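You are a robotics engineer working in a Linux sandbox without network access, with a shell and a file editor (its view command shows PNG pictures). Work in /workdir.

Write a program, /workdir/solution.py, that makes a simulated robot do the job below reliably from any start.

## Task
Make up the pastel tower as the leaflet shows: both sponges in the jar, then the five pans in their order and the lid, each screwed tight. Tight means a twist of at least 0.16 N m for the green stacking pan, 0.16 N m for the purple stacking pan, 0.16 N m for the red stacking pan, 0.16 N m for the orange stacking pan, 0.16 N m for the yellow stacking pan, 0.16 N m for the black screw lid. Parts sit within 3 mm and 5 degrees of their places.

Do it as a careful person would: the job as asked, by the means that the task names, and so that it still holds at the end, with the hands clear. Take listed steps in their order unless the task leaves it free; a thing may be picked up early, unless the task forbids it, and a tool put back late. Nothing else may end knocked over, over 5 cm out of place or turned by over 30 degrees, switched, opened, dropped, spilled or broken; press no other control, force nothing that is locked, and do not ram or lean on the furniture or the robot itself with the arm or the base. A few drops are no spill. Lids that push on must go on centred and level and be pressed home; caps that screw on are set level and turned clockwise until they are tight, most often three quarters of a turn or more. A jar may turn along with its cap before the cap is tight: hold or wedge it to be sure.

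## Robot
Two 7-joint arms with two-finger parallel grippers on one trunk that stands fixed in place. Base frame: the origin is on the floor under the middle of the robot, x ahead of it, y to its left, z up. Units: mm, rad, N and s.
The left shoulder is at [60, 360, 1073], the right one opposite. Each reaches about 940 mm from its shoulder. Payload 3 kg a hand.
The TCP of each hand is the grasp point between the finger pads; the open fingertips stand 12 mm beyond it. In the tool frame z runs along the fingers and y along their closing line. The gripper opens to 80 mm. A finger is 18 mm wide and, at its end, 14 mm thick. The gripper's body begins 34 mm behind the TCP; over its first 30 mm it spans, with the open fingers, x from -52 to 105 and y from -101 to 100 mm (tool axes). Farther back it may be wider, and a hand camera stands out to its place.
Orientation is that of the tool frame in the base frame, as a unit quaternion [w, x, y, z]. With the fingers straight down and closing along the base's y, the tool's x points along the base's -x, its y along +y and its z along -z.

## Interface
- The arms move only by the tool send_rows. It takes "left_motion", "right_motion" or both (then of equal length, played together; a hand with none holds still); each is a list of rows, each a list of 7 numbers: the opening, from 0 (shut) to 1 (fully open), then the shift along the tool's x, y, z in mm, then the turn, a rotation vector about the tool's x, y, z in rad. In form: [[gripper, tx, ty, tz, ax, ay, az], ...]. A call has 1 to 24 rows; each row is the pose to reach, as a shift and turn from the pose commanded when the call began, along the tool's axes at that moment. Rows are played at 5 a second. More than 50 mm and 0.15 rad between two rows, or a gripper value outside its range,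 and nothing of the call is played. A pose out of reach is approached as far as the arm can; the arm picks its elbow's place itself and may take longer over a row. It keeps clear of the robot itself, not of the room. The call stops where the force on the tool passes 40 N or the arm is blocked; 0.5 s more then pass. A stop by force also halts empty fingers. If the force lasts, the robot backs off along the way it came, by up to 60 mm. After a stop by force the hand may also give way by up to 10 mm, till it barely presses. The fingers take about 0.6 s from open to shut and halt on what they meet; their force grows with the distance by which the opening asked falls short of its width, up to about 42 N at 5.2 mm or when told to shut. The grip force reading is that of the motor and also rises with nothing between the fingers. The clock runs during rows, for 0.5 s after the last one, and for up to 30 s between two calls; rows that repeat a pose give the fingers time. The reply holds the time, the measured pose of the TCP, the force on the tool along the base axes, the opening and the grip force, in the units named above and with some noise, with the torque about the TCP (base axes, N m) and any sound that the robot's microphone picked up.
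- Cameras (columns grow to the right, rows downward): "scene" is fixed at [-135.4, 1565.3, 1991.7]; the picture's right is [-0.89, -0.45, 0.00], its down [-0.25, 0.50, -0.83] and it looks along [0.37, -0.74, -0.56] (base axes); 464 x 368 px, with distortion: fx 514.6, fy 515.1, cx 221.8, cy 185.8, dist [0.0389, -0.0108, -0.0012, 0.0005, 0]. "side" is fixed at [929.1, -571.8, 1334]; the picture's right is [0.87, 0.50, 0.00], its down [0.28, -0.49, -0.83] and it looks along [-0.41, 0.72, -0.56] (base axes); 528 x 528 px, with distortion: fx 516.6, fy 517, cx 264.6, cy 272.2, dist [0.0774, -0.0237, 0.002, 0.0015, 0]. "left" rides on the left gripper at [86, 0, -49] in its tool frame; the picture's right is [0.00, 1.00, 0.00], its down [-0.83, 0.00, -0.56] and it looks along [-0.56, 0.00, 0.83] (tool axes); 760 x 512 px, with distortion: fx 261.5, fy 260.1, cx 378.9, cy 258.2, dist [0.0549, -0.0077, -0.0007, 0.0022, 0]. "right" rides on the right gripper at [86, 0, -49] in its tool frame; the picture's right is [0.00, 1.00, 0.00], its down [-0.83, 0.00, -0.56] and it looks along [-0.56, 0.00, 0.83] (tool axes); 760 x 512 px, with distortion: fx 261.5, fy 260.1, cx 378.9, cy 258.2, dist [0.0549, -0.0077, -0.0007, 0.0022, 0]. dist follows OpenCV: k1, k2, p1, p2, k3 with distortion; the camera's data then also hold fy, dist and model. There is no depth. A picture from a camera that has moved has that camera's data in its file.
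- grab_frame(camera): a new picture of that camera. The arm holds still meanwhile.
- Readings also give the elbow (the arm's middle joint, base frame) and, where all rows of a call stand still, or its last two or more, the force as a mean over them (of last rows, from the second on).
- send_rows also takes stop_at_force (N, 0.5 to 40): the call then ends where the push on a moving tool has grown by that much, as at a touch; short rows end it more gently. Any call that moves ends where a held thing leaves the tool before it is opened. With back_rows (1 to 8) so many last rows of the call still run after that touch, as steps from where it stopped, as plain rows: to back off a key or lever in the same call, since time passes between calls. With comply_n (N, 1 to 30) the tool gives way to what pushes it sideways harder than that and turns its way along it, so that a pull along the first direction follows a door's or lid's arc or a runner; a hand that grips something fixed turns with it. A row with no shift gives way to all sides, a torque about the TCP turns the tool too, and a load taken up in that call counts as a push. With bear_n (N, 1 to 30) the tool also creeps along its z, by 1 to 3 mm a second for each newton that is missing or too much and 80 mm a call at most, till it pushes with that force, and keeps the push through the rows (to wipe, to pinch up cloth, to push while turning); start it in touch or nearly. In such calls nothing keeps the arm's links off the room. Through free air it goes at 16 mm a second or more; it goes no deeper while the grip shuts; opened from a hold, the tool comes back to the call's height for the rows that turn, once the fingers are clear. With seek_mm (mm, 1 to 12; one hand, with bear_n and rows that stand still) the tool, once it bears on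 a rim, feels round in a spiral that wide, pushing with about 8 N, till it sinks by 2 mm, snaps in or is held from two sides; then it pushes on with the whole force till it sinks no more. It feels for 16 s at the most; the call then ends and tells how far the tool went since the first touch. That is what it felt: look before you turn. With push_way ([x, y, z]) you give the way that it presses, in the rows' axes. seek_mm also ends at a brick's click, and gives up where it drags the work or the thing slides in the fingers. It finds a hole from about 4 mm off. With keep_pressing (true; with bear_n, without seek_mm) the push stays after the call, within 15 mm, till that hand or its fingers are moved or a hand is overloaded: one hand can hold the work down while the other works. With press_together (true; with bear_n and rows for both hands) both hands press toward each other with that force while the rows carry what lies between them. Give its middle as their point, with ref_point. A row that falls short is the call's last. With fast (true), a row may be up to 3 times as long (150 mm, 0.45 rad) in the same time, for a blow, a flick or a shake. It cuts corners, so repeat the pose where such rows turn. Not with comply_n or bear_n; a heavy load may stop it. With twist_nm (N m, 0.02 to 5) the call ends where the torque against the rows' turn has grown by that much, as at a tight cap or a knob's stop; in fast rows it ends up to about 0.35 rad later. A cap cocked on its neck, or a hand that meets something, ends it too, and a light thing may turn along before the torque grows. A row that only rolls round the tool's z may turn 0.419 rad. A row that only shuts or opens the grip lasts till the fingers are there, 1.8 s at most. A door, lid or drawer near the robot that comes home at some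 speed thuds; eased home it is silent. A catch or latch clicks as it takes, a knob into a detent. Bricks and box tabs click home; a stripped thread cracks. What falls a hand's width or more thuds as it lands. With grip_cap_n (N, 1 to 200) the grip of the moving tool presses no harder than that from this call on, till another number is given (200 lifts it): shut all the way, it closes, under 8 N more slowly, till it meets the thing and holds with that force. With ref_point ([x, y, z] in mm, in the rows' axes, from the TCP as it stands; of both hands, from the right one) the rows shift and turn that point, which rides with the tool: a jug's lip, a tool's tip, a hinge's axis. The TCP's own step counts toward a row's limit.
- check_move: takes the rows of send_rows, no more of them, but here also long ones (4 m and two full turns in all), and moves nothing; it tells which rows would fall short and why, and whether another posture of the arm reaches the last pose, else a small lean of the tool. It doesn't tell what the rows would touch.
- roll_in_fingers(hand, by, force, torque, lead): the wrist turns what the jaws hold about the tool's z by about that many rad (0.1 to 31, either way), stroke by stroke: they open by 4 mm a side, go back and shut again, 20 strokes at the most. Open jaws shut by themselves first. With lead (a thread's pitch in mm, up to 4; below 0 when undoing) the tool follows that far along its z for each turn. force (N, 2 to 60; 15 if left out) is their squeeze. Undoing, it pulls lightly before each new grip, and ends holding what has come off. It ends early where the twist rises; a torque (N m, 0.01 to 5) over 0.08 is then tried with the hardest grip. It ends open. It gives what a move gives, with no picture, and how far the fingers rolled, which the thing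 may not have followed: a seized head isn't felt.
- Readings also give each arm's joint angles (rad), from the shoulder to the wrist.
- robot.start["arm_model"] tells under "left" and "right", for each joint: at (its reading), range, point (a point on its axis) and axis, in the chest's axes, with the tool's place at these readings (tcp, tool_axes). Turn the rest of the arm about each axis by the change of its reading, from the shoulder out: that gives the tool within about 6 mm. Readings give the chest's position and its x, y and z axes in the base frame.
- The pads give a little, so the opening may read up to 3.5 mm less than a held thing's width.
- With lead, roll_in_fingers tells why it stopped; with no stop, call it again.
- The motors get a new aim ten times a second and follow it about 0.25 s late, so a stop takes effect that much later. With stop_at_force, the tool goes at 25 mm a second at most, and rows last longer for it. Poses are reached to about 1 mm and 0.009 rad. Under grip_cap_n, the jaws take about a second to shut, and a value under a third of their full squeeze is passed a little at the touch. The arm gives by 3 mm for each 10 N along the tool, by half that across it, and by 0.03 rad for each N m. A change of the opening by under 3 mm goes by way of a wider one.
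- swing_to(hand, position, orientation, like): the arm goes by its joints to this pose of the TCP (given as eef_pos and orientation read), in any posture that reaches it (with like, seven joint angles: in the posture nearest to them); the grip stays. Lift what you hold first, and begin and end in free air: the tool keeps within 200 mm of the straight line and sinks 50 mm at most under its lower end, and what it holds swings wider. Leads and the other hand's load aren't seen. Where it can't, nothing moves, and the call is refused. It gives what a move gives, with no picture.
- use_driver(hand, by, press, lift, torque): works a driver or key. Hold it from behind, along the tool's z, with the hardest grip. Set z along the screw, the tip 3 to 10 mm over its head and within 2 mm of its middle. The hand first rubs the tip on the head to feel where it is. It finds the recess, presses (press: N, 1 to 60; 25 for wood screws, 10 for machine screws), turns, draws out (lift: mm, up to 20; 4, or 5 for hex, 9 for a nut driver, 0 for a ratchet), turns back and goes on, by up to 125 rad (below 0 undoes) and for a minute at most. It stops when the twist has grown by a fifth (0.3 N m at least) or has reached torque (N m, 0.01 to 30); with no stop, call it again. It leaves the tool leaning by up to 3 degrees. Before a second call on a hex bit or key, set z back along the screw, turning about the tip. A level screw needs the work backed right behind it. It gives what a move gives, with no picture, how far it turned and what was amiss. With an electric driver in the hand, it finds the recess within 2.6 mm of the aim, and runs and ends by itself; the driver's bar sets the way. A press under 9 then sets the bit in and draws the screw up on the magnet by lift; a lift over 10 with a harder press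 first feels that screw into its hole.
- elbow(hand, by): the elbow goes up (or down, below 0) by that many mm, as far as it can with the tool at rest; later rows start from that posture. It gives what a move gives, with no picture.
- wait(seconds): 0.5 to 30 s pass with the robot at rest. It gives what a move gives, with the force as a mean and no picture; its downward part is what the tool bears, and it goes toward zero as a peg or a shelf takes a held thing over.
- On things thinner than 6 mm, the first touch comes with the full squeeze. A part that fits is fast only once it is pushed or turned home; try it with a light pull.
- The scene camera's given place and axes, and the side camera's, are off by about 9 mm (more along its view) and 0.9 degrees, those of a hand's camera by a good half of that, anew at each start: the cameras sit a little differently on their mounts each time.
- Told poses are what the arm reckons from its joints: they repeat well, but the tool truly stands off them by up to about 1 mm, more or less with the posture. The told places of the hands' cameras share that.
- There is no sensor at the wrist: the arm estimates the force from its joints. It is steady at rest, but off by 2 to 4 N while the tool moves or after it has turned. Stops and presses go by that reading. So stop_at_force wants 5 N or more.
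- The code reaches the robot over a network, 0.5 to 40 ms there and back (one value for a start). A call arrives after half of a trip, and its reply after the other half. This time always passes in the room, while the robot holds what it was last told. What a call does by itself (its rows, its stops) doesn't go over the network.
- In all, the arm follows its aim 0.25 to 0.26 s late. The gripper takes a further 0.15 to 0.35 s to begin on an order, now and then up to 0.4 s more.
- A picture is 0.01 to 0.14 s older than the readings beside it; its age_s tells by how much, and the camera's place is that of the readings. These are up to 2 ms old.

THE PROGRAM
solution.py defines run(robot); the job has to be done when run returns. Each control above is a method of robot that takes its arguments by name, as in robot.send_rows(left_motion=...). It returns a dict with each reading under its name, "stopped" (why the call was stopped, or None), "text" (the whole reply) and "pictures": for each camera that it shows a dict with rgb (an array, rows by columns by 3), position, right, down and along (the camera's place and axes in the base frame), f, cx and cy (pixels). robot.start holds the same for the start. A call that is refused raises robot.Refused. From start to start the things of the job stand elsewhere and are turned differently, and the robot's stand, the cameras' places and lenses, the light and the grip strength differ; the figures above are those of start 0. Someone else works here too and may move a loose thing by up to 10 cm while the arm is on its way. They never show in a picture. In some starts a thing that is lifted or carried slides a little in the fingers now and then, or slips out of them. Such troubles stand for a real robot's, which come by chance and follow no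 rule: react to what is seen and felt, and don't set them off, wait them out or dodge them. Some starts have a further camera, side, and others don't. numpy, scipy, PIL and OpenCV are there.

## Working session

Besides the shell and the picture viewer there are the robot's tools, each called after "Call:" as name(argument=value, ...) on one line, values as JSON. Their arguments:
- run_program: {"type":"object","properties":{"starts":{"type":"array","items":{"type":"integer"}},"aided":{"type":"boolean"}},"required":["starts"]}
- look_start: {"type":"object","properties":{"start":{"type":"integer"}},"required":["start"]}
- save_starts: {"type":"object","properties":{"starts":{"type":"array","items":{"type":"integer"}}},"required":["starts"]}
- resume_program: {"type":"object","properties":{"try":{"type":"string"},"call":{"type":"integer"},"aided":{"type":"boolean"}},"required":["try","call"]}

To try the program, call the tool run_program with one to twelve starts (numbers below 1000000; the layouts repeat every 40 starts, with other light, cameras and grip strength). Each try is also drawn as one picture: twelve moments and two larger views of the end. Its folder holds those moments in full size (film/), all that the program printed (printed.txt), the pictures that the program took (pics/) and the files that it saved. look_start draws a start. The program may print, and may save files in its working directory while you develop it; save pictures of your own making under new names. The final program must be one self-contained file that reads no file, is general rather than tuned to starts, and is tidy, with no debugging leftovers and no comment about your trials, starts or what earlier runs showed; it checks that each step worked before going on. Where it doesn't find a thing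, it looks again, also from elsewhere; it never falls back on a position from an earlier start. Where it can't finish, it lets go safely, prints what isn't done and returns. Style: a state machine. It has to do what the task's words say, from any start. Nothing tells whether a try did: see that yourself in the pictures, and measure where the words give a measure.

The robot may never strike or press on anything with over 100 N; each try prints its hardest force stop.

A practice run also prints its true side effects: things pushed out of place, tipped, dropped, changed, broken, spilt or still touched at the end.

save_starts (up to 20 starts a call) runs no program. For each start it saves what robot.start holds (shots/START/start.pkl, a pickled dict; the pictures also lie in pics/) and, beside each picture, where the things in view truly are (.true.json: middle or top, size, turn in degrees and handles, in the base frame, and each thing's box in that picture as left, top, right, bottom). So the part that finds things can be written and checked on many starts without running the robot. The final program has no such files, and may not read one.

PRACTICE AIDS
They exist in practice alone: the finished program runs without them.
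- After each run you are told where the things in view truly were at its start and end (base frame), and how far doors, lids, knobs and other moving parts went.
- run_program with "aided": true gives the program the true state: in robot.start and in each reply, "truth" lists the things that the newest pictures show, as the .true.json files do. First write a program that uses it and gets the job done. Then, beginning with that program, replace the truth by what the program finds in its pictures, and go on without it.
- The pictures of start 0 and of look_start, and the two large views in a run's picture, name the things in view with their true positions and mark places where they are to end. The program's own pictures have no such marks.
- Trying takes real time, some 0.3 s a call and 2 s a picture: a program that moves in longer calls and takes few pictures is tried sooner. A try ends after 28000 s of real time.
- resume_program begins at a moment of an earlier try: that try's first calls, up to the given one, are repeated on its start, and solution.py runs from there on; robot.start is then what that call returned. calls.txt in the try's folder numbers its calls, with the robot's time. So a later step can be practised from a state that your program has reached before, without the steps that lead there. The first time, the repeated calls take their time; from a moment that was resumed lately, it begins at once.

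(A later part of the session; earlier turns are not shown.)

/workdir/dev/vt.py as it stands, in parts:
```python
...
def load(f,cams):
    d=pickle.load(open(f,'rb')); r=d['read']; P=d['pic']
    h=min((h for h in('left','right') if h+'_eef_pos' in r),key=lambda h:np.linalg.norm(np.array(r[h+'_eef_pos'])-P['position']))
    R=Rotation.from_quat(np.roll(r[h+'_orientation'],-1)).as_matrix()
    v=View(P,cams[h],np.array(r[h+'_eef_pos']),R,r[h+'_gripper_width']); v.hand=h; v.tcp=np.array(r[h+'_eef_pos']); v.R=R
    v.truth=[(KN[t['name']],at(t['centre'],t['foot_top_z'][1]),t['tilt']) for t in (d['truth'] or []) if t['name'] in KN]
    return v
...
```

```bash
cd /workdir && cut -c1-200 runs/015_start11/log.txt | sed -n 216,420p | sed 's/the force on the tool changed by as much as was asked.*/touch/'
```

```text
     fit green pan 731.88 -10.02 759.7 swell -0.19 sup 1.00
  150 r t258.7 n4 [732.  -10.4 780.2] y119 F[-7.6  2.1  2.6] Tz0.09 w70.8 g0.2  
  151 r t259.8 n3 [732.  -10.2 779.4] y119 F[-6.7  3.   2.9] Tz0.14 w70.8 g0.1  
  152 r t262.2 n9 [732.   -9.9 755.4] y119 F[-0.7 -0.7 -0.3] Tz0.28 w70.8 g0.0  
  153 r t264.0 n2 [732.   -9.9 755.5] y119 F[-1.1 -0.4 -0.2] Tz0.27 w54.3 g23.8  
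  154 look gre [732.0, -10.0, 750.0] y91 t0
     fit green pan 731.91 -10.15 759.7 swell -0.25 sup 1.00
== bring done=2 rt=313 
  155 r t268.1 n17 [560.   69.4 841.5] y119 F[-0.1 -0.6 -1.5] Tz0.03 w54.3 g24.4  
  156 look jar [560.0, 69.0, 757.0] y99 t0 | spo [560.0, 68.0, 765.0] y22 t0 | spo [559.0, 68.0, 751.0] y-52 t0 | gre [560.0, 70.0, 836.0] y91 t1
     fit jar 560.58 68.10 774.0 swell -0.04 sup 0.80
     fit green pan 559.90 69.08 845.7 swell -0.21 sup 0.98
  157 r t269.7 n5 [560.4  68.4 793.2] y119 F[-1. -1.  0.] Tz-0.01 w54.3 g23.8  
== seat done=2 rt=322 
  158 r t272.1 n8 [561.5  68.9 785.8] y119 F[0.7 1.2 0.3] Tz-0.03 w54.3 g23.5 stopped in row 8 (right hand): touch
== screw done=2 rt=324 
  159 r t274.0 n7 [561.1  68.5 785.7] y119 F[-0.2 -0.6  4.1] Tz-0.04 w54.3 g23.9  
  160 r t275.9 n7 [561.2  68.4 785.7] y119 F[0.2 0.9 5.5] Tz-0.05 w54.3 g24.2  
  161 r t277.9 n7 [561.   68.4 785.7] y119 F[1.2 0.6 7. ] Tz-0.03 w54.3 g24.0  
  162 r t280.8 n12 [561.1  68.  785.3] y27 F[ 7.1 -0.1  5.2] Tz-0.16 w54.3 g24.0  
  163 r t283.7 n12 [560.9  68.  784.7] y-66 F[12.2 -2.7  4.5] Tz-0.28 w54.3 g24.1  
  164 r t285.7 n2 [560.8  67.5 784.8] y-66 F[13.5 -2.3 -4. ] Tz-0.3 w66.3 g0.1  
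  165 r t286.6 n2 [559.7  67.5 825.2] y-66 F[13.  -2.5 -4.8] Tz-0.2 w66.3 g0.2  
== tighten done=2 rt=340 
  166 r t287.4 n1 [560.   67.5 835.6] y-66 F[13.4 -2.4 -4.3] Tz-0.27 w66.3 g0.0  
  167 r t292.3 n22 [560.9  67.8 840.4] y100 F[ 2.1  1.4 -1.1] Tz0.0 w40.2 g0.0  
  168 r t296.2 n17 [561.3  68.  843.8] y-147 F[0.  1.4 0. ] Tz0.19 w40.2 g0.1  
  169 look jar [561.0, 68.0, 757.0] y95 t0 | spo [561.0, 67.0, 765.0] y18 t0 | spo [560.0, 67.0, 751.0] y-56 t0 | gre [561.0, 68.0, 779.0] y-94 t0
     fit green pan 560.21 67.12 788.0 swell -0.05 sup 1.00
  170 r t297.7 n4 [560.2  66.9 806.1] y-147 F[-0.7  1.3 -0. ] Tz0.09 w40.2 g0.0  
  171 r t299.5 n8 [560.4  67.1 801.6] y-147 F[ 0.2 -0.2  0.6] Tz0.05 w40.2 g0.1 stopped in row 7 (right hand): touch
  172 r t301.5 n7 [560.7  67.6 801.2] y-147 F[-1.3 -3.6 17.6] Tz0.07 w40.2 g0.1  
  173 r t303.4 n7 [560.5  67.6 801.1] y-147 F[-0.6 -1.4 24.1] Tz0.07 w40.2 g0.1  
  174 r t305.3 n7 [560.5  68.  801. ] y-147 F[-0.4 -3.3 29.6] Tz0.05 w40.2 g0.0  
  175 r t307.9 n10 [560.7  68.8 800.5] y143 F[ 1.4  2.2 26.1] Tz0.0 w40.5 g0.1  
  176 r t309.8 n7 [560.7  68.6 800.4] y144 F[-0.2  0.7 29.8] Tz0.04 w40.5 g0.2  
  177 r t312.3 n10 [561.3  69.1 800.1] y74 F[ 3.1  1.  28. ] Tz-0.21 w40.5 g0.2  
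  178 r t314.3 n7 [561.1  69.  800. ] y74 F[ 4.5  0.9 29.1] Tz-0.18 w40.5 g0.2  
  179 r t316.2 n7 [561.  69. 800.] y74 F[ 4.6  0.5 29.2] Tz-0.21 w40.5 g0.1  
  180 r t318.1 n7 [561.2  69.  800. ] y74 F[ 3.   0.1 31.7] Tz-0.23 w40.5 g0.7  
  181 r t320.7 n10 [562.1  68.  799.8] y4 F[10.3 -1.9 29. ] Tz-0.1 w40.5 g0.4  
  182 r t322.6 n7 [561.9  67.9 799.8] y4 F[10.4 -2.3 29.5] Tz-0.18 w40.5 g0.6  
  183 r t325.1 n10 [561.7  68.  799.7] y-65 F[14.5 -5.1 28.9] Tz-0.18 w40.5 g0.7  
  184 r t326.9 n6 [557.   63.9 810.1] y-66 F[15.2 -2.6 -4. ] Tz-0.38 w40.2 g0.0  
  185 r t328.0 n3 [557.   64.4 844.1] y-66 F[13.3 -3.6 -3.4] Tz-0.35 w40.2 g0.0  
  186 look jar [556.0, 65.0, 757.0] y-10 t0 | spo [555.0, 65.0, 765.0] y-88 t0 | spo [556.0, 66.0, 751.0] y-162 t0 | gre [556.0, 65.0, 778.0] y-12 t0
     fit green pan 555.81 64.78 788.0 swell -0.29 sup 1.00
== choose done=3 rt=380 
== pick done=3 rt=380 left purple pan [667.3 139. ] yaw0 tilt0.0 room25.5
  187 r t332.0 n15 [ 390.7 -449.9 1030.5] y0 F[ 9.6 -0.8 -2.2] Tz-0.25 w40.2 g0.1  
  188 l t336.3 n15 [667.  139.2 803.6] y-0 F[-0.  -1.5 -0.3] Tz0.03 w79.8 g0.0  
  189 look pur [667.0, 139.0, 750.0] y6 t0
     fit purple pan 666.97 139.24 759.7 swell -0.11 sup 1.00
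     fit purple pan 666.97 139.24 759.7 swell -0.11 sup 1.00
  190 l t338.5 n4 [666.7 139.2 780. ] y-0 F[-1.6 -0.1 -1.6] Tz0.0 w70.8 g0.1  
  191 l t340.8 n9 [666.7 139.1 755.1] y-0 F[ 1.8 -0.2  1.7] Tz0.11 w70.8 g0.0  
  192 l t342.7 n2 [666.7 139.1 755.1] y-0 F[ 1.9 -0.4  1.8] Tz0.12 w54.6 g23.4  
  193 look pur [667.0, 138.0, 750.0] y5 t0
     fit purple pan 666.49 138.82 759.7 swell -0.39 sup 1.00
== bring done=3 rt=394 
  194 l t346.1 n14 [555.7  64.5 854.2] y0 F[2.3 0.3 0.7] Tz-0.22 w54.6 g24.1  
  195 look jar [556.0, 65.0, 757.0] y-10 t0 | spo [555.0, 65.0, 765.0] y-88 t0 | spo [556.0, 66.0, 751.0] y-162 t0 | gre [556.0, 65.0, 778.0] y-12 t0 | pur [556.0, 64.0, 849.0] y6 t1
     fit green pan 556.47 65.10 788.0 swell -0.06 sup 1.00
     fit purple pan 556.27 64.32 858.8 swell 0.11 sup 0.98
== put_aside done=3 rt=399 
  196 l t350.2 n17 [690.1 144.2 764. ] y0 F[1.5 0.6 0.2] Tz-0.06 w54.6 g24.0  
  197 l t352.5 n8 [689.6 144.7 755.3] y0 F[-0.4  0.3  1.3] Tz0.1 w54.6 g23.4 stopped in row 8 (left hand): touch
  198 l t353.8 n2 [689.5 144.7 755.2] y0 F[-0.3 -0.2  0.7] Tz0.02 w66.6 g0.0  
  199 l t354.8 n2 [690.3 144.8 799.8] y0 F[-0.1 -1.9 -1.3] Tz-0.03 w66.6 g0.1  
== choose done=3 rt=407 
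== pick done=3 rt=407 left purple pan [689.6 144.7] yaw1 tilt0.0 room35.1
  200 l t356.0 n3 [689.6 144.3 803.7] y1 F[ 1.2 -1.2 -1.2] Tz-0.15 w80.1 g0.0  
  201 look pur [690.0, 145.0, 750.0] y6 t0
     fit purple pan 690.15 145.49 759.7 swell -0.09 sup 1.00
     fit purple pan 690.15 145.49 759.7 swell -0.09 sup 1.00
  202 l t357.4 n4 [690.1 145.7 779.6] y1 F[-0.1 -1.7 -0.9] Tz0.25 w69.9 g0.1  
  203 l t359.8 n9 [689.8 145.8 755.1] y1 F[-1.4  0.2  1.8] Tz-0.17 w69.9 g0.1  
  204 l t361.4 n2 [689.8 145.9 755. ] y1 F[-0.8  0.1  1.9] Tz-0.13 w54.6 g23.8  
  205 look pur [690.0, 145.0, 750.0] y5 t0
     fit purple pan 689.36 145.62 759.7 swell -0.46 sup 1.00
== bring done=3 rt=415 
  206 l t365.1 n15 [557.   64.9 855.2] y1 F[ 0.3  1.1 -0.2] Tz-0.22 w54.6 g23.2  
  207 look jar [556.0, 65.0, 757.0] y-10 t0 | spo [555.0, 65.0, 765.0] y-88 t0 | spo [556.0, 66.0, 751.0] y-162 t0 | gre [556.0, 65.0, 778.0] y-12 t0 | pur [557.0, 64.0, 850.0] y5 t0
     fit green pan 556.56 64.91 788.0 swell 0.01 sup 1.00
     fit purple pan 557.39 64.44 859.9 swell -0.58 sup 1.00
  208 l t366.7 n5 [556.1  64.5 806.8] y1 F[0.2 0.4 0.3] Tz-0.27 w54.6 g24.2  
  209 l t367.8 n3 [556.2  64.6 806.8] y1 F[-0.7  0.5 -0.3] Tz-0.19 w54.6 g24.2  
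== seat done=3 rt=421 
  210 l t370.0 n8 [556.2  64.7 799.5] y1 F[1.  1.6 2.4] Tz-0.03 w54.6 g24.3 stopped in row 8 (left hand): touch
== screw done=3 rt=423 
  211 l t372.0 n7 [556.2  64.7 799.4] y1 F[0.3 1.7 4.8] Tz-0.04 w54.6 g24.2  
  212 l t373.9 n7 [556.4  64.6 799.4] y1 F[0.4 2.9 7. ] Tz-0.05 w54.6 g24.3  
  213 l t377.4 n15 [556.4  64.6 799. ] y-112 F[ 0.9 -4.9  5.1] Tz0.0 w54.6 g23.9  
  214 l t381.0 n15 [556.6  64.2 798.2] y135 F[ 1.  -1.9  6.5] Tz0.04 w54.6 g24.0  
  215 l t382.5 n2 [556.6  64.  798.4] y135 F[ 0.  -1.4  1.3] Tz0.02 w66.6 g0.1  
  216 l t383.4 n2 [555.9  65.5 840.8] y135 F[ 2.7 -2.9 -0.2] Tz-0.19 w66.6 g0.0  
== tighten done=3 rt=440 
  217 l t388.4 n22 [557.3  64.2 852.9] y-58 F[ 0.8 -1.6  0.3] Tz-0.17 w39.6 g0.1  
  218 l t391.1 n11 [557.6  63.7 857.6] y11 F[0.1 1.6 0.8] Tz-0.1 w39.6 g0.1  
  219 look jar [553.0, 61.0, 757.0] y-37 t0 | spo [553.0, 61.0, 765.0] y-114 t0 | spo [554.0, 62.0, 751.0] y171 t0 | gre [553.0, 61.0, 778.0] y-39 t0 | pur [553.0, 61.0, 793.0] y140 t0
     fit purple pan 554.20 61.09 802.0 swell 0.19 sup 1.00
  220 l t392.6 n4 [553.5  61.2 820.3] y10 F[-0.7  1.2  1.3] Tz0.02 w39.6 g0.1  
  221 l t393.7 n3 [554.6  61.  820.2] y11 F[0.9 1.6 1.6] Tz-0.14 w39.6 g0.1  
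  222 l t394.8 n3 [554.   61.2 820.1] y10 F[-0.5  2.   0.8] Tz-0.19 w39.6 g0.0  
  223 l t396.5 n8 [554.2  60.9 816.3] y10 F[ 2.2 -3.4  1.9] Tz0.18 w39.3 g0.1 stopped in row 6 (left hand): touch
  224 l t398.5 n7 [554.3  60.9 815.9] y10 F[-1.3 -1.6 17.2] Tz0.2 w39.6 g0.0  
  225 l t400.4 n7 [554.7  60.6 815.8] y10 F[-2.1  0.7 28. ] Tz0.17 w39.6 g0.1  
  226 l t402.3 n7 [554.7  60.2 815.9] y10 F[-1.3  0.6 30.2] Tz0.18 w39.6 g0.0  
  227 l t404.2 n7 [555.   60.2 815.9] y10 F[-1.9 -0.7 32.2] Tz0.16 w39.6 g0.1  
  228 l t406.4 n8 [554.9  59.8 815.5] y-49 F[ 2.1 -3.7 30.5] Tz0.21 w39.6 g0.0  
  229 l t408.5 n8 [554.8  59.9 814.8] y-108 F[ 0.1 -4.7 29.3] Tz0.15 w39.6 g0.1  
  230 l t410.4 n7 [555.   59.8 814.8] y-108 F[ 1.1 -3.7 31.5] Tz0.19 w39.6 g0.1  
  231 l t412.6 n8 [554.7  59.5 814.5] y-167 F[ 0.7 -4.3 32.4] Tz0.32 w39.6 g0.1  
  232 l t414.7 n8 [554.8  59.6 814.4] y134 F[ 2.2 -3.6 32.2] Tz0.34 w39.6 g0.2  
  233 l t416.4 n6 [550.8  62.8 828.9] y134 F[ 1.4 -5.3 -0.1] Tz-0.01 w39.6 g0.0  
  234 l t417.6 n3 [550.9  63.  858.2] y134 F[ 1.5 -4.6 -0.9] Tz0.04 w39.6 g0.0  
  235 look jar [552.0, 62.0, 757.0] y-118 t0 | spo [551.0, 62.0, 765.0] y164 t0 | spo [552.0, 61.0, 751.0] y90 t0 | gre [552.0, 62.0, 778.0] y-120 t0 | pur [552.0, 62.0, 792.0] y-96 t0
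     fit purple pan 551.29 62.15 802.0 swell -0.01 sup 1.00
== choose done=4 rt=474 
== pick done=4 rt=474 right red pan [ 616.5 -219.3] yaw114 tilt0.0 room49.0
  236 l t422.7 n22 [444.  321.3 995.4] y-75 F[ 2.2 -4.6  1.8] Tz0.16 w39.6 g0.2  
  237 l t425.2 n10 [ 390.8  451.1 1028.8] y0 F[ 1.4 -4.1  0.3] Tz0.15 w39.6 g0.0  
  238 r t429.6 n19 [ 616.7 -220.1  802.1] y114 F[ 1.9 -1.2  0.3] Tz-0.09 w80.1 g0.1  
  239 look red [618.0, -215.0, 750.0] y64 t0
     fit red pan 617.93 -216.15 759.7 swell -0.50 sup 1.00
     fit red pan 617.93 -216.15 759.7 swell -0.50 sup 1.00
  240 r t431.0 n4 [ 617.6 -215.4  779.8] y114 F[ 0.9 -0.8  0.6] Tz-0.14 w69.9 g0.0  
  241 r t432.1 n3 [ 618.5 -216.5  779.7] y114 F[0.7 0.6 0.3] Tz-0.2 w69.9 g0.1  
  242 r t433.3 n3 [ 617.4 -216.4  779.8] y114 F[ 1.7  0.1 -0.1] Tz-0.25 w69.9 g0.1  
  243 r t435.6 n9 [ 617.7 -216.1  754.9] y114 F[-1.5 -0.3  0.8] Tz0.17 w69.9 g0.0  
  244 r t437.5 n2 [ 617.7 -216.2  754.8] y114 F[-1.5 -0.2  0.5] Tz0.16 w54.6 g23.8  
  245 look red [618.0, -215.0, 750.0] y64 t0
     fit red pan 618.02 -217.06 759.7 swell -0.73 sup 1.00
== bring done=4 rt=488 
  246 r t442.5 n22 [551.4  62.6 867.8] y118 F[-1.8 -0.7 -1.5] Tz0.19 w54.6 g24.0  
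  247 look jar [552.0, 62.0, 757.0] y-118 t0 | spo [551.0, 62.0, 765.0] y164 t0 | spo [552.0, 61.0, 751.0] y90 t0 | gre [552.0, 62.0, 778.0] y-120 t0 | pur [552.0, 62.0, 792.0] y-96 t0 | red [551.0, 6
     fit purple pan 551.65 60.67 802.0 swell -0.34 sup 0.84
     fit red pan 551.95 61.25 872.7 swell -1.23 sup 1.00
  248 r t444.2 n5 [551.6  60.5 821.5] y118 F[0.6 0.1 0.3] Tz0.27 w54.6 g24.4  
== seat done=4 rt=496 
  249 r t446.4 n9 [551.8  60.7 814. ] y118 F[-1.5  0.1 -1.4] Tz0.06 w54.6 g23.5 stopped in row 9 (right hand): touch
== screw done=4 rt=498 
  250 r t448.3 n7 [552.   60.9 813.9] y118 F[-2.4 -1.6  5.5] Tz0.01 w54.6 g23.8  
  251 r t450.3 n7 [552.   60.8 813.9] y118 F[-2.3 -0.4  6.9] Tz0.0 w54.6 g23.3  
  252 r t453.3 n12 [551.3  61.2 813.2] y26 F[ 3.8 -0.1  5.9] Tz-0.26 w54.6 g24.8  
  253 r t455.8 n12 [552.7  60.9 812.9] y-40 F[ 9.  -0.8  2.2] Tz-0.33 w54.6 g23.0  ['right hand out of reach, approached as far as the arm can: row 10 (row 10: joint 1, 7 at its end (1 is at the shoul
!! SETBACK the right hand fell short of its pose
== recover done=4 rt=509 
  254 r t456.8 n2 [552.7  60.7 812.8] y-40 F[ 8.8 -1.2  2.6] Tz-0.34 w54.6 g24.1  
  255 r t457.7 n1 [552.1  59.4 819.2] y-40 F[ 9.1 -3.5 -6.5] Tz-0.37 w54.6 g23.8  
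  256 r t459.6 n16 [634.   40.2 830.9] y-41 F[ 9.7 -2.8 -5.5] Tz-0.29 w54.6 g23.9  ['right hand out of reach, approached as far as the arm can: row 7 (row 7: joint 1 at its end (1 is at the shoulder);
!! SETBACK the right hand fell short of its pose
== recover done=4 rt=513 
  257 r t460.5 n2 [634.4  40.  830.7] y-41 F[ 9.6 -3.1 -6.1] Tz-0.31 w54.6 g24.1  
  258 r t461.3 n1 [634.5  40.  840.6] y-41 F[10.3 -2.4 -6.8] Tz-0.35 w54.6 g23.8  
  259 r t462.4 n12 [636.1  38.6 841. ] y-41 F[ 8.7 -3.1 -6. ] Tz-0.33 w54.6 g24.6  ['right hand out of reach, approached as far as the arm can: row 3 (row 3: joint 1 at its end (1 is at the shoulder);
!! SETBACK the right hand fell short of its pose
== recover done=4 rt=516 
  260 r t463.4 n2 [636.1  38.7 841.1] y-41 F[ 8.6 -3.2 -6.4] Tz-0.34 w54.6 g23.6  
  261 r t464.1 n1 [636.8  38.6 851.2] y-41 F[ 9.3 -3.4 -6. ] Tz-0.33 w54.6 g24.1  
  262 r t465.2 n12 [640.2  36.7 850.3] y-41 F[ 9.6 -3.8 -5.5] Tz-0.32 w54.6 g24.3  ['right hand out of reach, approached as far as the arm can: row 3 (row 3: joint 1 at its end (1 is at the shoulder);
!! SETBACK the right hand fell short of its pose
== recover done=4 rt=519 
  263 r t466.2 n2 [640.3  36.8 850.4] y-41 F[ 9.6 -3.7 -5.2] Tz-0.33 w54.6 g23.5  
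  264 r t466.9 n1 [639.9  36.8 861.1] y-41 F[10.7 -2.7 -6.3] Tz-0.34 w54.6 g23.8  
  265 r t468.1 n13 [643.1  35.4 860.7] y-41 F[ 9.1 -3.3 -5.1] Tz-0.35 w54.6 g23.9  ['right hand out of reach, approached as far as the arm can: row 3 (row 3: joint 1 at its end (1 is at the shoulder);
!! SETBACK the right hand fell short of its pose
== recover done=4 rt=521 
  266 r t469.0 n2 [643.1  35.3 860.8] y-41 F[ 9.4 -3.2 -4.7] Tz-0.35 w54.6 g24.2  
  267 r t469.7 n1 [643.   34.9 870.9] y-41 F[ 9.1 -3.4 -6.1] Tz-0.48 w54.6 g24.0  
  268 r t470.9 n13 [650.3  32.7 870.3] y-41 F[10.1 -2.3 -5.1] Tz-0.45 w54.6 g24.5  ['right hand out of reach, approached as far as the arm can: row 3 (row 3: joint 1 at its end (1 is at the shoulder);
!! SETBACK the right hand fell short of its pose
== recover done=4 rt=524 
  269 r t471.8 n2 [650.3  31.8 870.7] y-41 F[10.5 -2.5 -5.7] Tz-0.43 w54.6 g23.6  
  270 r t472.6 n1 [650.2  31.7 875.4] y-41 F[ 9.9 -2.4 -6.5] Tz-0.45 w54.6 g24.2  ['right hand out of reach, approached as far as the arm can: row 1 (row 1: joint 1 at its end (1 is at the shoulder); 
!! SETBACK the right hand fell short of its pose
== recover done=4 rt=526 
  271 r t473.5 n2 [650.1  31.8 875.2] y-41 F[ 9.8 -2.5 -6.2] Tz-0.43 w54.6 g24.0  
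  272 r t474.2 n1 [649.9  31.1 879.1] y-41 F[ 9.2 -3.4 -6. ] Tz-0.4 w54.6 g23.9  ['right hand out of reach, approached as far as the arm can: row 1 (row 1: joint 1 at its end (1 is at the shoulder); s
!! SETBACK the right hand fell short of its pose
== recover done=4 rt=527 
  273 r t475.2 n2 [650.2  30.8 879.2] y-41 F[ 9.5 -3.8 -5.7] Tz-0.41 w54.6 g24.0  
  274 r t475.9 n1 [650.1  30.5 889.3] y-41 F[10.1 -3.2 -6.2] Tz-0.4 w54.6 g24.1  
  275 r t477.2 n13 [653.   29.8 889.7] y-42 F[ 9.3 -3.5 -6.6] Tz-0.41 w54.6 g24.1  ['right hand out of reach, approached as far as the arm can: row 3 (row 3: joint 1 at its end (1 is at the shoulder);
!! SETBACK the right hand fell short of its pose
== recover done=4 rt=530 
  276 r t478.2 n2 [652.9  29.8 889.2] y-42 F[ 9.5 -3.5 -6.1] Tz-0.39 w54.6 g23.9  
  277 r t479.1 n1 [653.7  27.2 899.3] y-42 F[ 8.8 -3.4 -5.7] Tz-0.39 w54.6 g24.0  
  278 r t480.2 n13 [655.   27.3 899.6] y-42 F[ 8.4 -3.  -5.7] Tz-0.33 w54.6 g23.5  ['right hand out of reach, approached as far as the arm can: row 3 (row 3: joint 1 at its end (1 is at the shoulder);
!! SETBACK the right hand fell short of its pose
== recover done=4 rt=533 
  279 r t481.1 n2 [655.   27.1 899.6] y-42 F[ 8.8 -3.2 -5.3] Tz-0.35 w54.6 g24.0  
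  280 r t481.9 n1 [654.9  26.8 909.1] y-42 F[10.1 -2.9 -6.1] Tz-0.39 w54.6 g23.8  
  281 r t483.0 n13 [655.   26.9 909.2] y-42 F[ 9.4 -4.1 -7.4] Tz-0.35 w54.6 g23.9  ['right hand out of reach, approached as far as the arm can: row 3 (row 3: joint 1 at its end (1 is at the shoulder);
!! SETBACK the right hand fell short of its pose
== recover done=4 rt=536 
  282 r t484.0 n2 [655.   26.9 909.1] y-42 F[ 9.8 -3.8 -7.4] Tz-0.34 w54.6 g23.8  
  283 r t484.7 n1 [655.1  26.5 919.4] y-42 F[ 9.7 -3.2 -6.7] Tz-0.33 w54.6 g24.0  
  284 r t485.9 n14 [656.7  25.5 919. ] y-42 F[ 9.8 -3.5 -7. ] Tz-0.38 w54.6 g23.7  ['right hand out of reach, approached as far as the arm can: row 3 (row 3: joint 1 at its end (1 is at the shoulder);
!! SETBACK the right hand fell short of its pose
== recover done=4 rt=539 
  285 r t486.8 n2 [656.7  25.4 919.5] y-42 F[ 9.7 -3.6 -7.1] Tz-0.45 w54.6 g23.5  
  286 r t487.5 n1 [656.6  24.9 929.1] y-42 F[ 9.9 -4.1 -6.8] Tz-0.42 w54.6 g23.5  
  287 r t488.7 n14 [656.8  24.8 929.6] y-42 F[ 9.8 -2.7 -6.5] Tz-0.45 w54.6 g24.8  ['right hand out of reach, approached as far as the arm can: row 3 (row 3: joint 1 at its end (1 is at the shoulder);
!! SETBACK the right hand fell short of its pose
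```

```bash
cd /workdir && ls runs/015_start11 | head -20; sed -n 250,256p runs/015_start11/calls.txt | cut -c1-400; grep -m3 "out of reach" runs/015_start11/log.txt; python - <<'E'
import pickle,glob,numpy as np
np.set_printoptions(precision=2,suppress=True,linewidth=200)
for f in sorted(glob.glob('runs/015_start11/0*.pkl')):
    d=pickle.load(open(f,'rb')); r=d['read']
    print(f[-22:], 'L',np.array(r['left_joint angles']),'R',np.array(r['right_joint angles']), r['right_elbow'])
s=pickle.load(open('shots/0/start.pkl','rb'))
for h in('left','right'):
    print(h, s['arm_model'][h])
E
```

```text
0004_survey.pkl
0006_survey.pkl
0008_survey.pkl
0010_survey.pkl
0013_survey.pkl
0015_survey.pkl
0017_survey.pkl
0019_survey.pkl
0021_calibrate.pkl
0024_calibrate.pkl
0026_calibrate.pkl
0029_calibrate.pkl
0032_calibrate.pkl
0034_calibrate.pkl
0037_pick.pkl
0048_pick.pkl
0054_pick.pkl
0056_bring.pkl
0063_pick.pkl
0070_search.pkl
250 448.3 s send_rows
251 450.3 s send_rows
252 453.3 s send_rows
253 455.8 s send_rows
254 456.8 s send_rows
255 457.7 s send_rows
256 459.6 s send_rows
  253 r t455.8 n12 [552.7  60.9 812.9] y-40 F[ 9.  -0.8  2.2] Tz-0.33 w54.6 g23.0  ['right hand out of reach, approached as far as the arm can: row 10 (row 10: joint 1, 7 at its end (1 is at the shoulder); short by 2.0 mm and 0.175 rad)']
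  256 r t459.6 n16 [634.   40.2 830.9] y-41 F[ 9.7 -2.8 -5.5] Tz-0.29 w54.6 g23.9  ['right hand out of reach, approached as far as the arm can: row 7 (row 7: joint 1 at its end (1 is at the shoulder); short by 14.0 mm and 0.0 rad)']
  259 r t462.4 n12 [636.1  38.6 841. ] y-41 F[ 8.7 -3.1 -6. ] Tz-0.33 w54.6 g24.6  ['right hand out of reach, approached as far as the arm can: row 3 (row 3: joint 1 at its end (1 is at the shoulder); short by 15.0 mm and 0.0 rad)']
tart11/0004_survey.pkl L [ 0.07 -0.01  0.16  1.99  0.08  1.51  0.2 ] R [-0.07 -0.62 -0.2   2.76 -0.14  0.99 -0.16] [-57.1, -367.9, 1378.0]
tart11/0006_survey.pkl L [0.06 0.42 0.13 1.43 0.26 1.69 0.66] R [-0.07 -0.62 -0.2   2.76 -0.14  0.99 -0.16] [-57.1, -367.9, 1378.0]
tart11/0008_survey.pkl L [ 0.32  0.34  0.34  1.62 -0.06  1.5   0.17] R [-0.07 -0.62 -0.2   2.76 -0.14  0.99 -0.16] [-57.1, -367.9, 1378.0]
tart11/0010_survey.pkl L [ 0.   -0.14  0.08  2.28 -0.02  1.25 -0.11] R [-0.07 -0.62 -0.2   2.76 -0.14  0.99 -0.16] [-57.1, -367.9, 1378.0]
tart11/0013_survey.pkl L [-0.16 -0.61 -0.1   2.76 -0.07  0.99 -0.21] R [ 0.15 -0.02  0.07  2.    0.07  1.5   0.2 ] [134.9, -343.1, 1390.0]
tart11/0015_survey.pkl L [-0.16 -0.61 -0.1   2.76 -0.07  0.99 -0.21] R [0.13 0.42 0.04 1.42 0.29 1.7  0.65] [262.1, -331.0, 1328.0]
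tart11/0017_survey.pkl L [-0.16 -0.61 -0.1   2.76 -0.07  0.99 -0.21] R [ 0.39  0.33  0.26  1.62 -0.04  1.5   0.15] [218.1, -272.8, 1346.0]
tart11/0019_survey.pkl L [-0.16 -0.61 -0.1   2.76 -0.07  0.99 -0.21] R [ 0.08 -0.14  0.    2.28 -0.03  1.25 -0.11] [96.2, -356.9, 1397.9]
t11/0021_calibrate.pkl L [-0.16 -0.61 -0.1   2.76 -0.07  0.99 -0.21] R [ 0.45  0.86 -0.04  1.43  0.04  0.86  1.48] [324.8, -234.9, 1216.9]
t11/0024_calibrate.pkl L [-0.16 -0.61 -0.1   2.76 -0.07  0.99 -0.21] R [ 0.25  0.8   0.22  1.44 -0.21  0.92  0.11] [330.1, -273.0, 1234.8]
t11/0026_calibrate.pkl L [-0.16 -0.61 -0.1   2.76 -0.07  0.99 -0.21] R [ 0.08  0.92  0.45  1.41 -0.46  0.92 -1.26] [352.9, -300.9, 1205.1]
t11/0029_calibrate.pkl L [ 0.22  0.65  0.14  1.83 -0.15  0.68 -1.4 ] R [-0.5  -0.61  0.23  2.75  0.16  1.   -0.4 ] [-32.8, -287.1, 1378.2]
t11/0032_calibrate.pkl L [ 0.45  0.57 -0.11  1.83  0.09  0.74 -0.06] R [-0.5  -0.61  0.23  2.75  0.16  1.   -0.4 ] [-32.9, -287.0, 1377.7]
t11/0034_calibrate.pkl L [ 0.7   0.69 -0.37  1.81  0.36  0.71  1.27] R [-0.5  -0.61  0.23  2.75  0.16  1.   -0.4 ] [-33.0, -287.8, 1378.0]
_start11/0037_pick.pkl L [ 0.57  0.45 -0.16  2.23  0.14  0.46  0.26] R [-0.5  -0.61  0.23  2.75  0.16  1.   -0.4 ] [-33.0, -287.8, 1378.0]
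_start11/0048_pick.pkl L [ 0.27 -0.69 -0.52  2.74 -0.38  1.06  0.05] R [-0.06  0.78  0.41  1.7  -0.43  0.75  0.6 ] [337.9, -343.0, 1244.0]
_start11/0054_pick.pkl L [ 0.27 -0.69 -0.52  2.74 -0.38  1.06  0.05] R [-0.02  0.88  0.36  1.67 -0.45  0.68  0.63] [353.2, -336.0, 1216.0]
start11/0056_bring.pkl L [ 0.27 -0.69 -0.52  2.74 -0.38  1.06  0.05] R [ 0.3   0.69  0.46  1.76 -0.41  0.79  1.  ] [296.0, -249.0, 1270.0]
_start11/0063_pick.pkl L [ 0.62  0.93 -0.22  1.36  0.23  0.88  0.38] R [-0.38 -0.6   0.11  2.76  0.08  0.98 -0.34] [-39.1, -310.0, 1380.0]
tart11/0070_search.pkl L [ 0.53 -0.02 -0.3   2.    0.07  1.5   0.2 ] R [-0.38 -0.6   0.11  2.76  0.08  0.98 -0.34] [-39.1, -310.0, 1380.0]
tart11/0072_search.pkl L [ 0.46  0.45 -0.38  1.41  0.42  1.75  0.56] R [-0.38 -0.6   0.11  2.76  0.08  0.98 -0.34] [-39.1, -310.0, 1380.0]
tart11/0074_search.pkl L [ 0.73  0.32 -0.15  1.62  0.07  1.5   0.07] R [-0.38 -0.6   0.11  2.76  0.08  0.98 -0.34] [-39.1, -310.0, 1380.0]
tart11/0076_search.pkl L [ 0.45 -0.15 -0.36  2.27 -0.07  1.26 -0.07] R [-0.38 -0.6   0.11  2.76  0.08  0.98 -0.34] [-39.1, -310.0, 1380.0]
_start11/0078_pick.pkl L [ 0.7   0.69 -0.2   1.81  0.2   0.66  0.37] R [-0.38 -0.6   0.11  2.76  0.08  0.98 -0.34] [-39.1, -310.0, 1380.0]
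_start11/0083_pick.pkl L [ 0.67  0.79 -0.17  1.77  0.22  0.61  0.36] R [-0.38 -0.6   0.11  2.76  0.08  0.98 -0.34] [-39.1, -310.0, 1380.0]
start11/0085_bring.pkl L [ 0.78  0.45 -0.24  2.12  0.18  0.6   0.39] R [-0.38 -0.6   0.11  2.76  0.08  0.98 -0.34] [-39.1, -310.0, 1380.0]
0091_count_sponges.pkl L [ 0.76  0.48 -0.22  2.11  0.19  0.57  0.38] R [-0.38 -0.6   0.11  2.76  0.08  0.98 -0.34] [-39.1, -310.0, 1380.0]
_start11/0097_pick.pkl L [ 0.44  0.91  0.01  1.36 -0.02  0.86 -0.69] R [-0.38 -0.6   0.11  2.76  0.08  0.98 -0.34] [-39.1, -310.0, 1380.0]
_start11/0103_pick.pkl L [ 0.44  1.01  0.02  1.32 -0.02  0.81 -0.69] R [-0.38 -0.6   0.11  2.76  0.08  0.98 -0.34] [-39.1, -310.0, 1380.0]
start11/0105_bring.pkl L [ 0.5   0.43  0.02  2.12 -0.01  0.59 -0.62] R [-0.38 -0.6   0.11  2.76  0.08  0.98 -0.34] [-39.1, -310.0, 1380.0]
_start11/0112_pick.pkl L [ 0.46  0.49 -0.2   2.18  0.19  0.5   0.07] R [-0.38 -0.6   0.11  2.76  0.08  0.98 -0.34] [-39.1, -310.0, 1380.0]
_start11/0118_pick.pkl L [ 0.42  0.6  -0.15  2.15  0.23  0.41  0.03] R [-0.38 -0.6   0.11  2.76  0.08  0.98 -0.34] [-39.1, -310.0, 1380.0]
start11/0120_bring.pkl L [ 0.73  0.45 -0.2   2.11  0.15  0.6   0.36] R [-0.38 -0.6   0.11  2.76  0.08  0.98 -0.34] [-39.1, -310.0, 1380.0]
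_start11/0126_pick.pkl L [ 0.49  0.49 -0.22  2.18  0.23  0.49  0.03] R [-0.38 -0.6   0.11  2.76  0.08  0.98 -0.34] [-39.1, -310.0, 1380.0]
_start11/0132_pick.pkl L [ 0.47  0.61 -0.18  2.15  0.26  0.41  0.02] R [-0.38 -0.6   0.11  2.76  0.08  0.98 -0.34] [-39.1, -310.0, 1380.0]
start11/0134_bring.pkl L [ 0.74  0.44 -0.21  2.12  0.16  0.59  0.36] R [-0.38 -0.6   0.11  2.76  0.08  0.98 -0.34] [-39.1, -310.0, 1380.0]
0142_count_sponges.pkl L [ 0.75  0.48 -0.22  2.11  0.19  0.56  0.35] R [-0.38 -0.6   0.11  2.76  0.08  0.98 -0.34] [-39.1, -310.0, 1380.0]
_start11/0149_pick.pkl L [ 0.31 -0.69 -0.56  2.74 -0.41  1.05  0.06] R [ 0.23  1.06  0.38  1.17 -0.4   0.98 -1.42] [358.0, -258.1, 1160.2]
_start11/0154_pick.pkl L [ 0.31 -0.69 -0.56  2.74 -0.41  1.05  0.06] R [ 0.25  1.15  0.36  1.14 -0.42  0.92 -1.42] [362.8, -254.0, 1133.0]
start11/0156_bring.pkl L [ 0.31 -0.69 -0.56  2.74 -0.41  1.05  0.06] R [ 0.3   0.69  0.45  1.76 -0.4   0.78 -1.12] [295.9, -248.9, 1269.1]
art11/0169_tighten.pkl L [ 0.3  -0.69 -0.56  2.74 -0.41  1.05  0.06] R [ 0.11  0.77  0.68  1.75 -0.63  0.84 -2.64] [319.0, -280.0, 1255.0]
art11/0186_tighten.pkl L [ 0.3  -0.69 -0.56  2.74 -0.41  1.05  0.06] R [ 0.98  0.64 -0.3   1.8   0.26  0.74  1.69] [219.9, -164.0, 1280.0]
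_start11/0189_pick.pkl L [ 0.63  0.7  -0.29  1.82  0.31  0.66  0.15] R [ 0.52 -0.81 -0.76  2.72 -0.59  1.14  0.21] [-74.9, -502.9, 1333.8]
_start11/0193_pick.pkl L [ 0.6   0.81 -0.26  1.78  0.33  0.61  0.14] R [ 0.52 -0.81 -0.76  2.72 -0.59  1.14  0.21] [-74.9, -502.9, 1333.8]
start11/0195_bring.pkl L [ 0.89  0.44 -0.35  2.12  0.24  0.62  0.38] R [ 0.52 -0.81 -0.76  2.72 -0.59  1.14  0.21] [-74.9, -502.9, 1333.8]
_start11/0201_pick.pkl L [ 0.62  0.75 -0.31  1.73  0.32  0.71  0.16] R [ 0.52 -0.81 -0.76  2.72 -0.59  1.14  0.21] [-74.9, -502.9, 1333.8]
_start11/0205_pick.pkl L [ 0.58  0.85 -0.27  1.7   0.35  0.64  0.13] R [ 0.52 -0.81 -0.76  2.72 -0.59  1.14  0.21] [-74.9, -502.9, 1333.8]
start11/0207_bring.pkl L [ 0.89  0.44 -0.35  2.11  0.26  0.64  0.38] R [ 0.52 -0.81 -0.76  2.72 -0.59  1.14  0.21] [-74.9, -502.9, 1333.8]
art11/0219_tighten.pkl L [ 0.72  0.41 -0.18  2.11  0.12  0.62  0.64] R [ 0.52 -0.81 -0.76  2.72 -0.58  1.14  0.21] [-74.9, -502.9, 1333.8]
art11/0235_tighten.pkl L [-0.2   0.54  0.74  2.11 -0.57  0.7  -3.02] R [ 0.52 -0.81 -0.76  2.72 -0.58  1.14  0.21] [-74.9, -502.9, 1333.8]
_start11/0239_pick.pkl L [-0.95 -0.75  0.67  2.74  0.5   1.09 -0.68] R [ 2.49 -0.82 -2.24  2.05 -0.96  0.78 -1.14] [311.0, -470.1, 1251.0]
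_start11/0245_pick.pkl L [-0.95 -0.75  0.67  2.74  0.5   1.09 -0.68] R [ 2.53 -0.94 -2.29  2.   -1.08  0.75 -1.08] [330.0, -474.9, 1215.0]
start11/0247_bring.pkl L [-0.95 -0.75  0.67  2.74  0.5   1.09 -0.68] R [ 2.84 -1.25 -1.8   1.74 -1.29  1.31 -0.7 ] [376.0, -374.0, 1152.8]
left {'at': [0.08674, -0.07959, 0.04852, 2.17625, 0.00506, 1.04493, 0.13299], 'range': [[-2.86234, 2.86234], [-1.72788, 1.72788], [-2.86234, 2.86234], [0.10472, 3.03687], [-2.86234, 2.86234], [-0.57596, 3.12414], [-3.64774, 2.07694]], 'point': [[60.0, 360.0, 0.0], [60.0, 360.0, 0.0], [35.0, 362.2, 315.0], [116.5, 351.1, 321.6], [486.6, 301.2, 200.1], [486.6, 301.2, 200.1], [573.8, 289.6, 93.1]], 'axis': [[0.0, 0.0, -1.0], [0.0866, 0.9962, 0.0], [0.0792, -0.0069, -0.9968], [0.1347, 0.9909, 0.0039], [-0.8572, 0.1146, 0.502], [0.1321, 0.9912, -0.0005], [0.0001, 0.0005, 1.0]], 'slides': [False, False, False, False, False, False, False], 'tcp': [573.8, 289.5, -6.9], 'tool_axes': [[-1.0, -0.0005, 0.0001], [-0.0005, 1.0, -0.0005], [-0.0001, -0.0005, -1.0]]}
right {'at': [0.09966, 0.1665, 0.06109, 2.0368, -0.01292, 0.93899, 0.16738], 'range': [[-2.86234, 2.86234], [-1.72788, 1.72788], [-2.86234, 2.86234], [0.10472, 3.03687], [-2.86234, 2.86234], [-0.57596, 3.12414], [-3.64774, 2.07694]], 'point': [[60.0, -360.0, 0.0], [60.0, -360.0, 0.0], [112.1, -354.8, 311.6], [192.4, -341.7, 298.0], [546.1, -283.0, 137.6], [546.1, -283.0, 137.6], [632.9, -268.3, 30.6]], 'axis': [[0.0, 0.0, 1.0], [-0.0995, 0.995, 0.0], [0.1649, 0.0165, 0.9862], [-0.1593, 0.9872, 0.0101], [0.7955, 0.1344, -0.5909], [-0.1668, 0.986, -0.0003], [-0.0002, -0.0003, -1.0]], 'slides': [False, False, False, False, False, False, False], 'tcp': [632.8, -268.4, -69.4], 'tool_axes': [[-1.0, -0.0003, 0.0002], [-0.0003, 1.0, -0.0003], [-0.0002, -0.0003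, -1.0]]}
```

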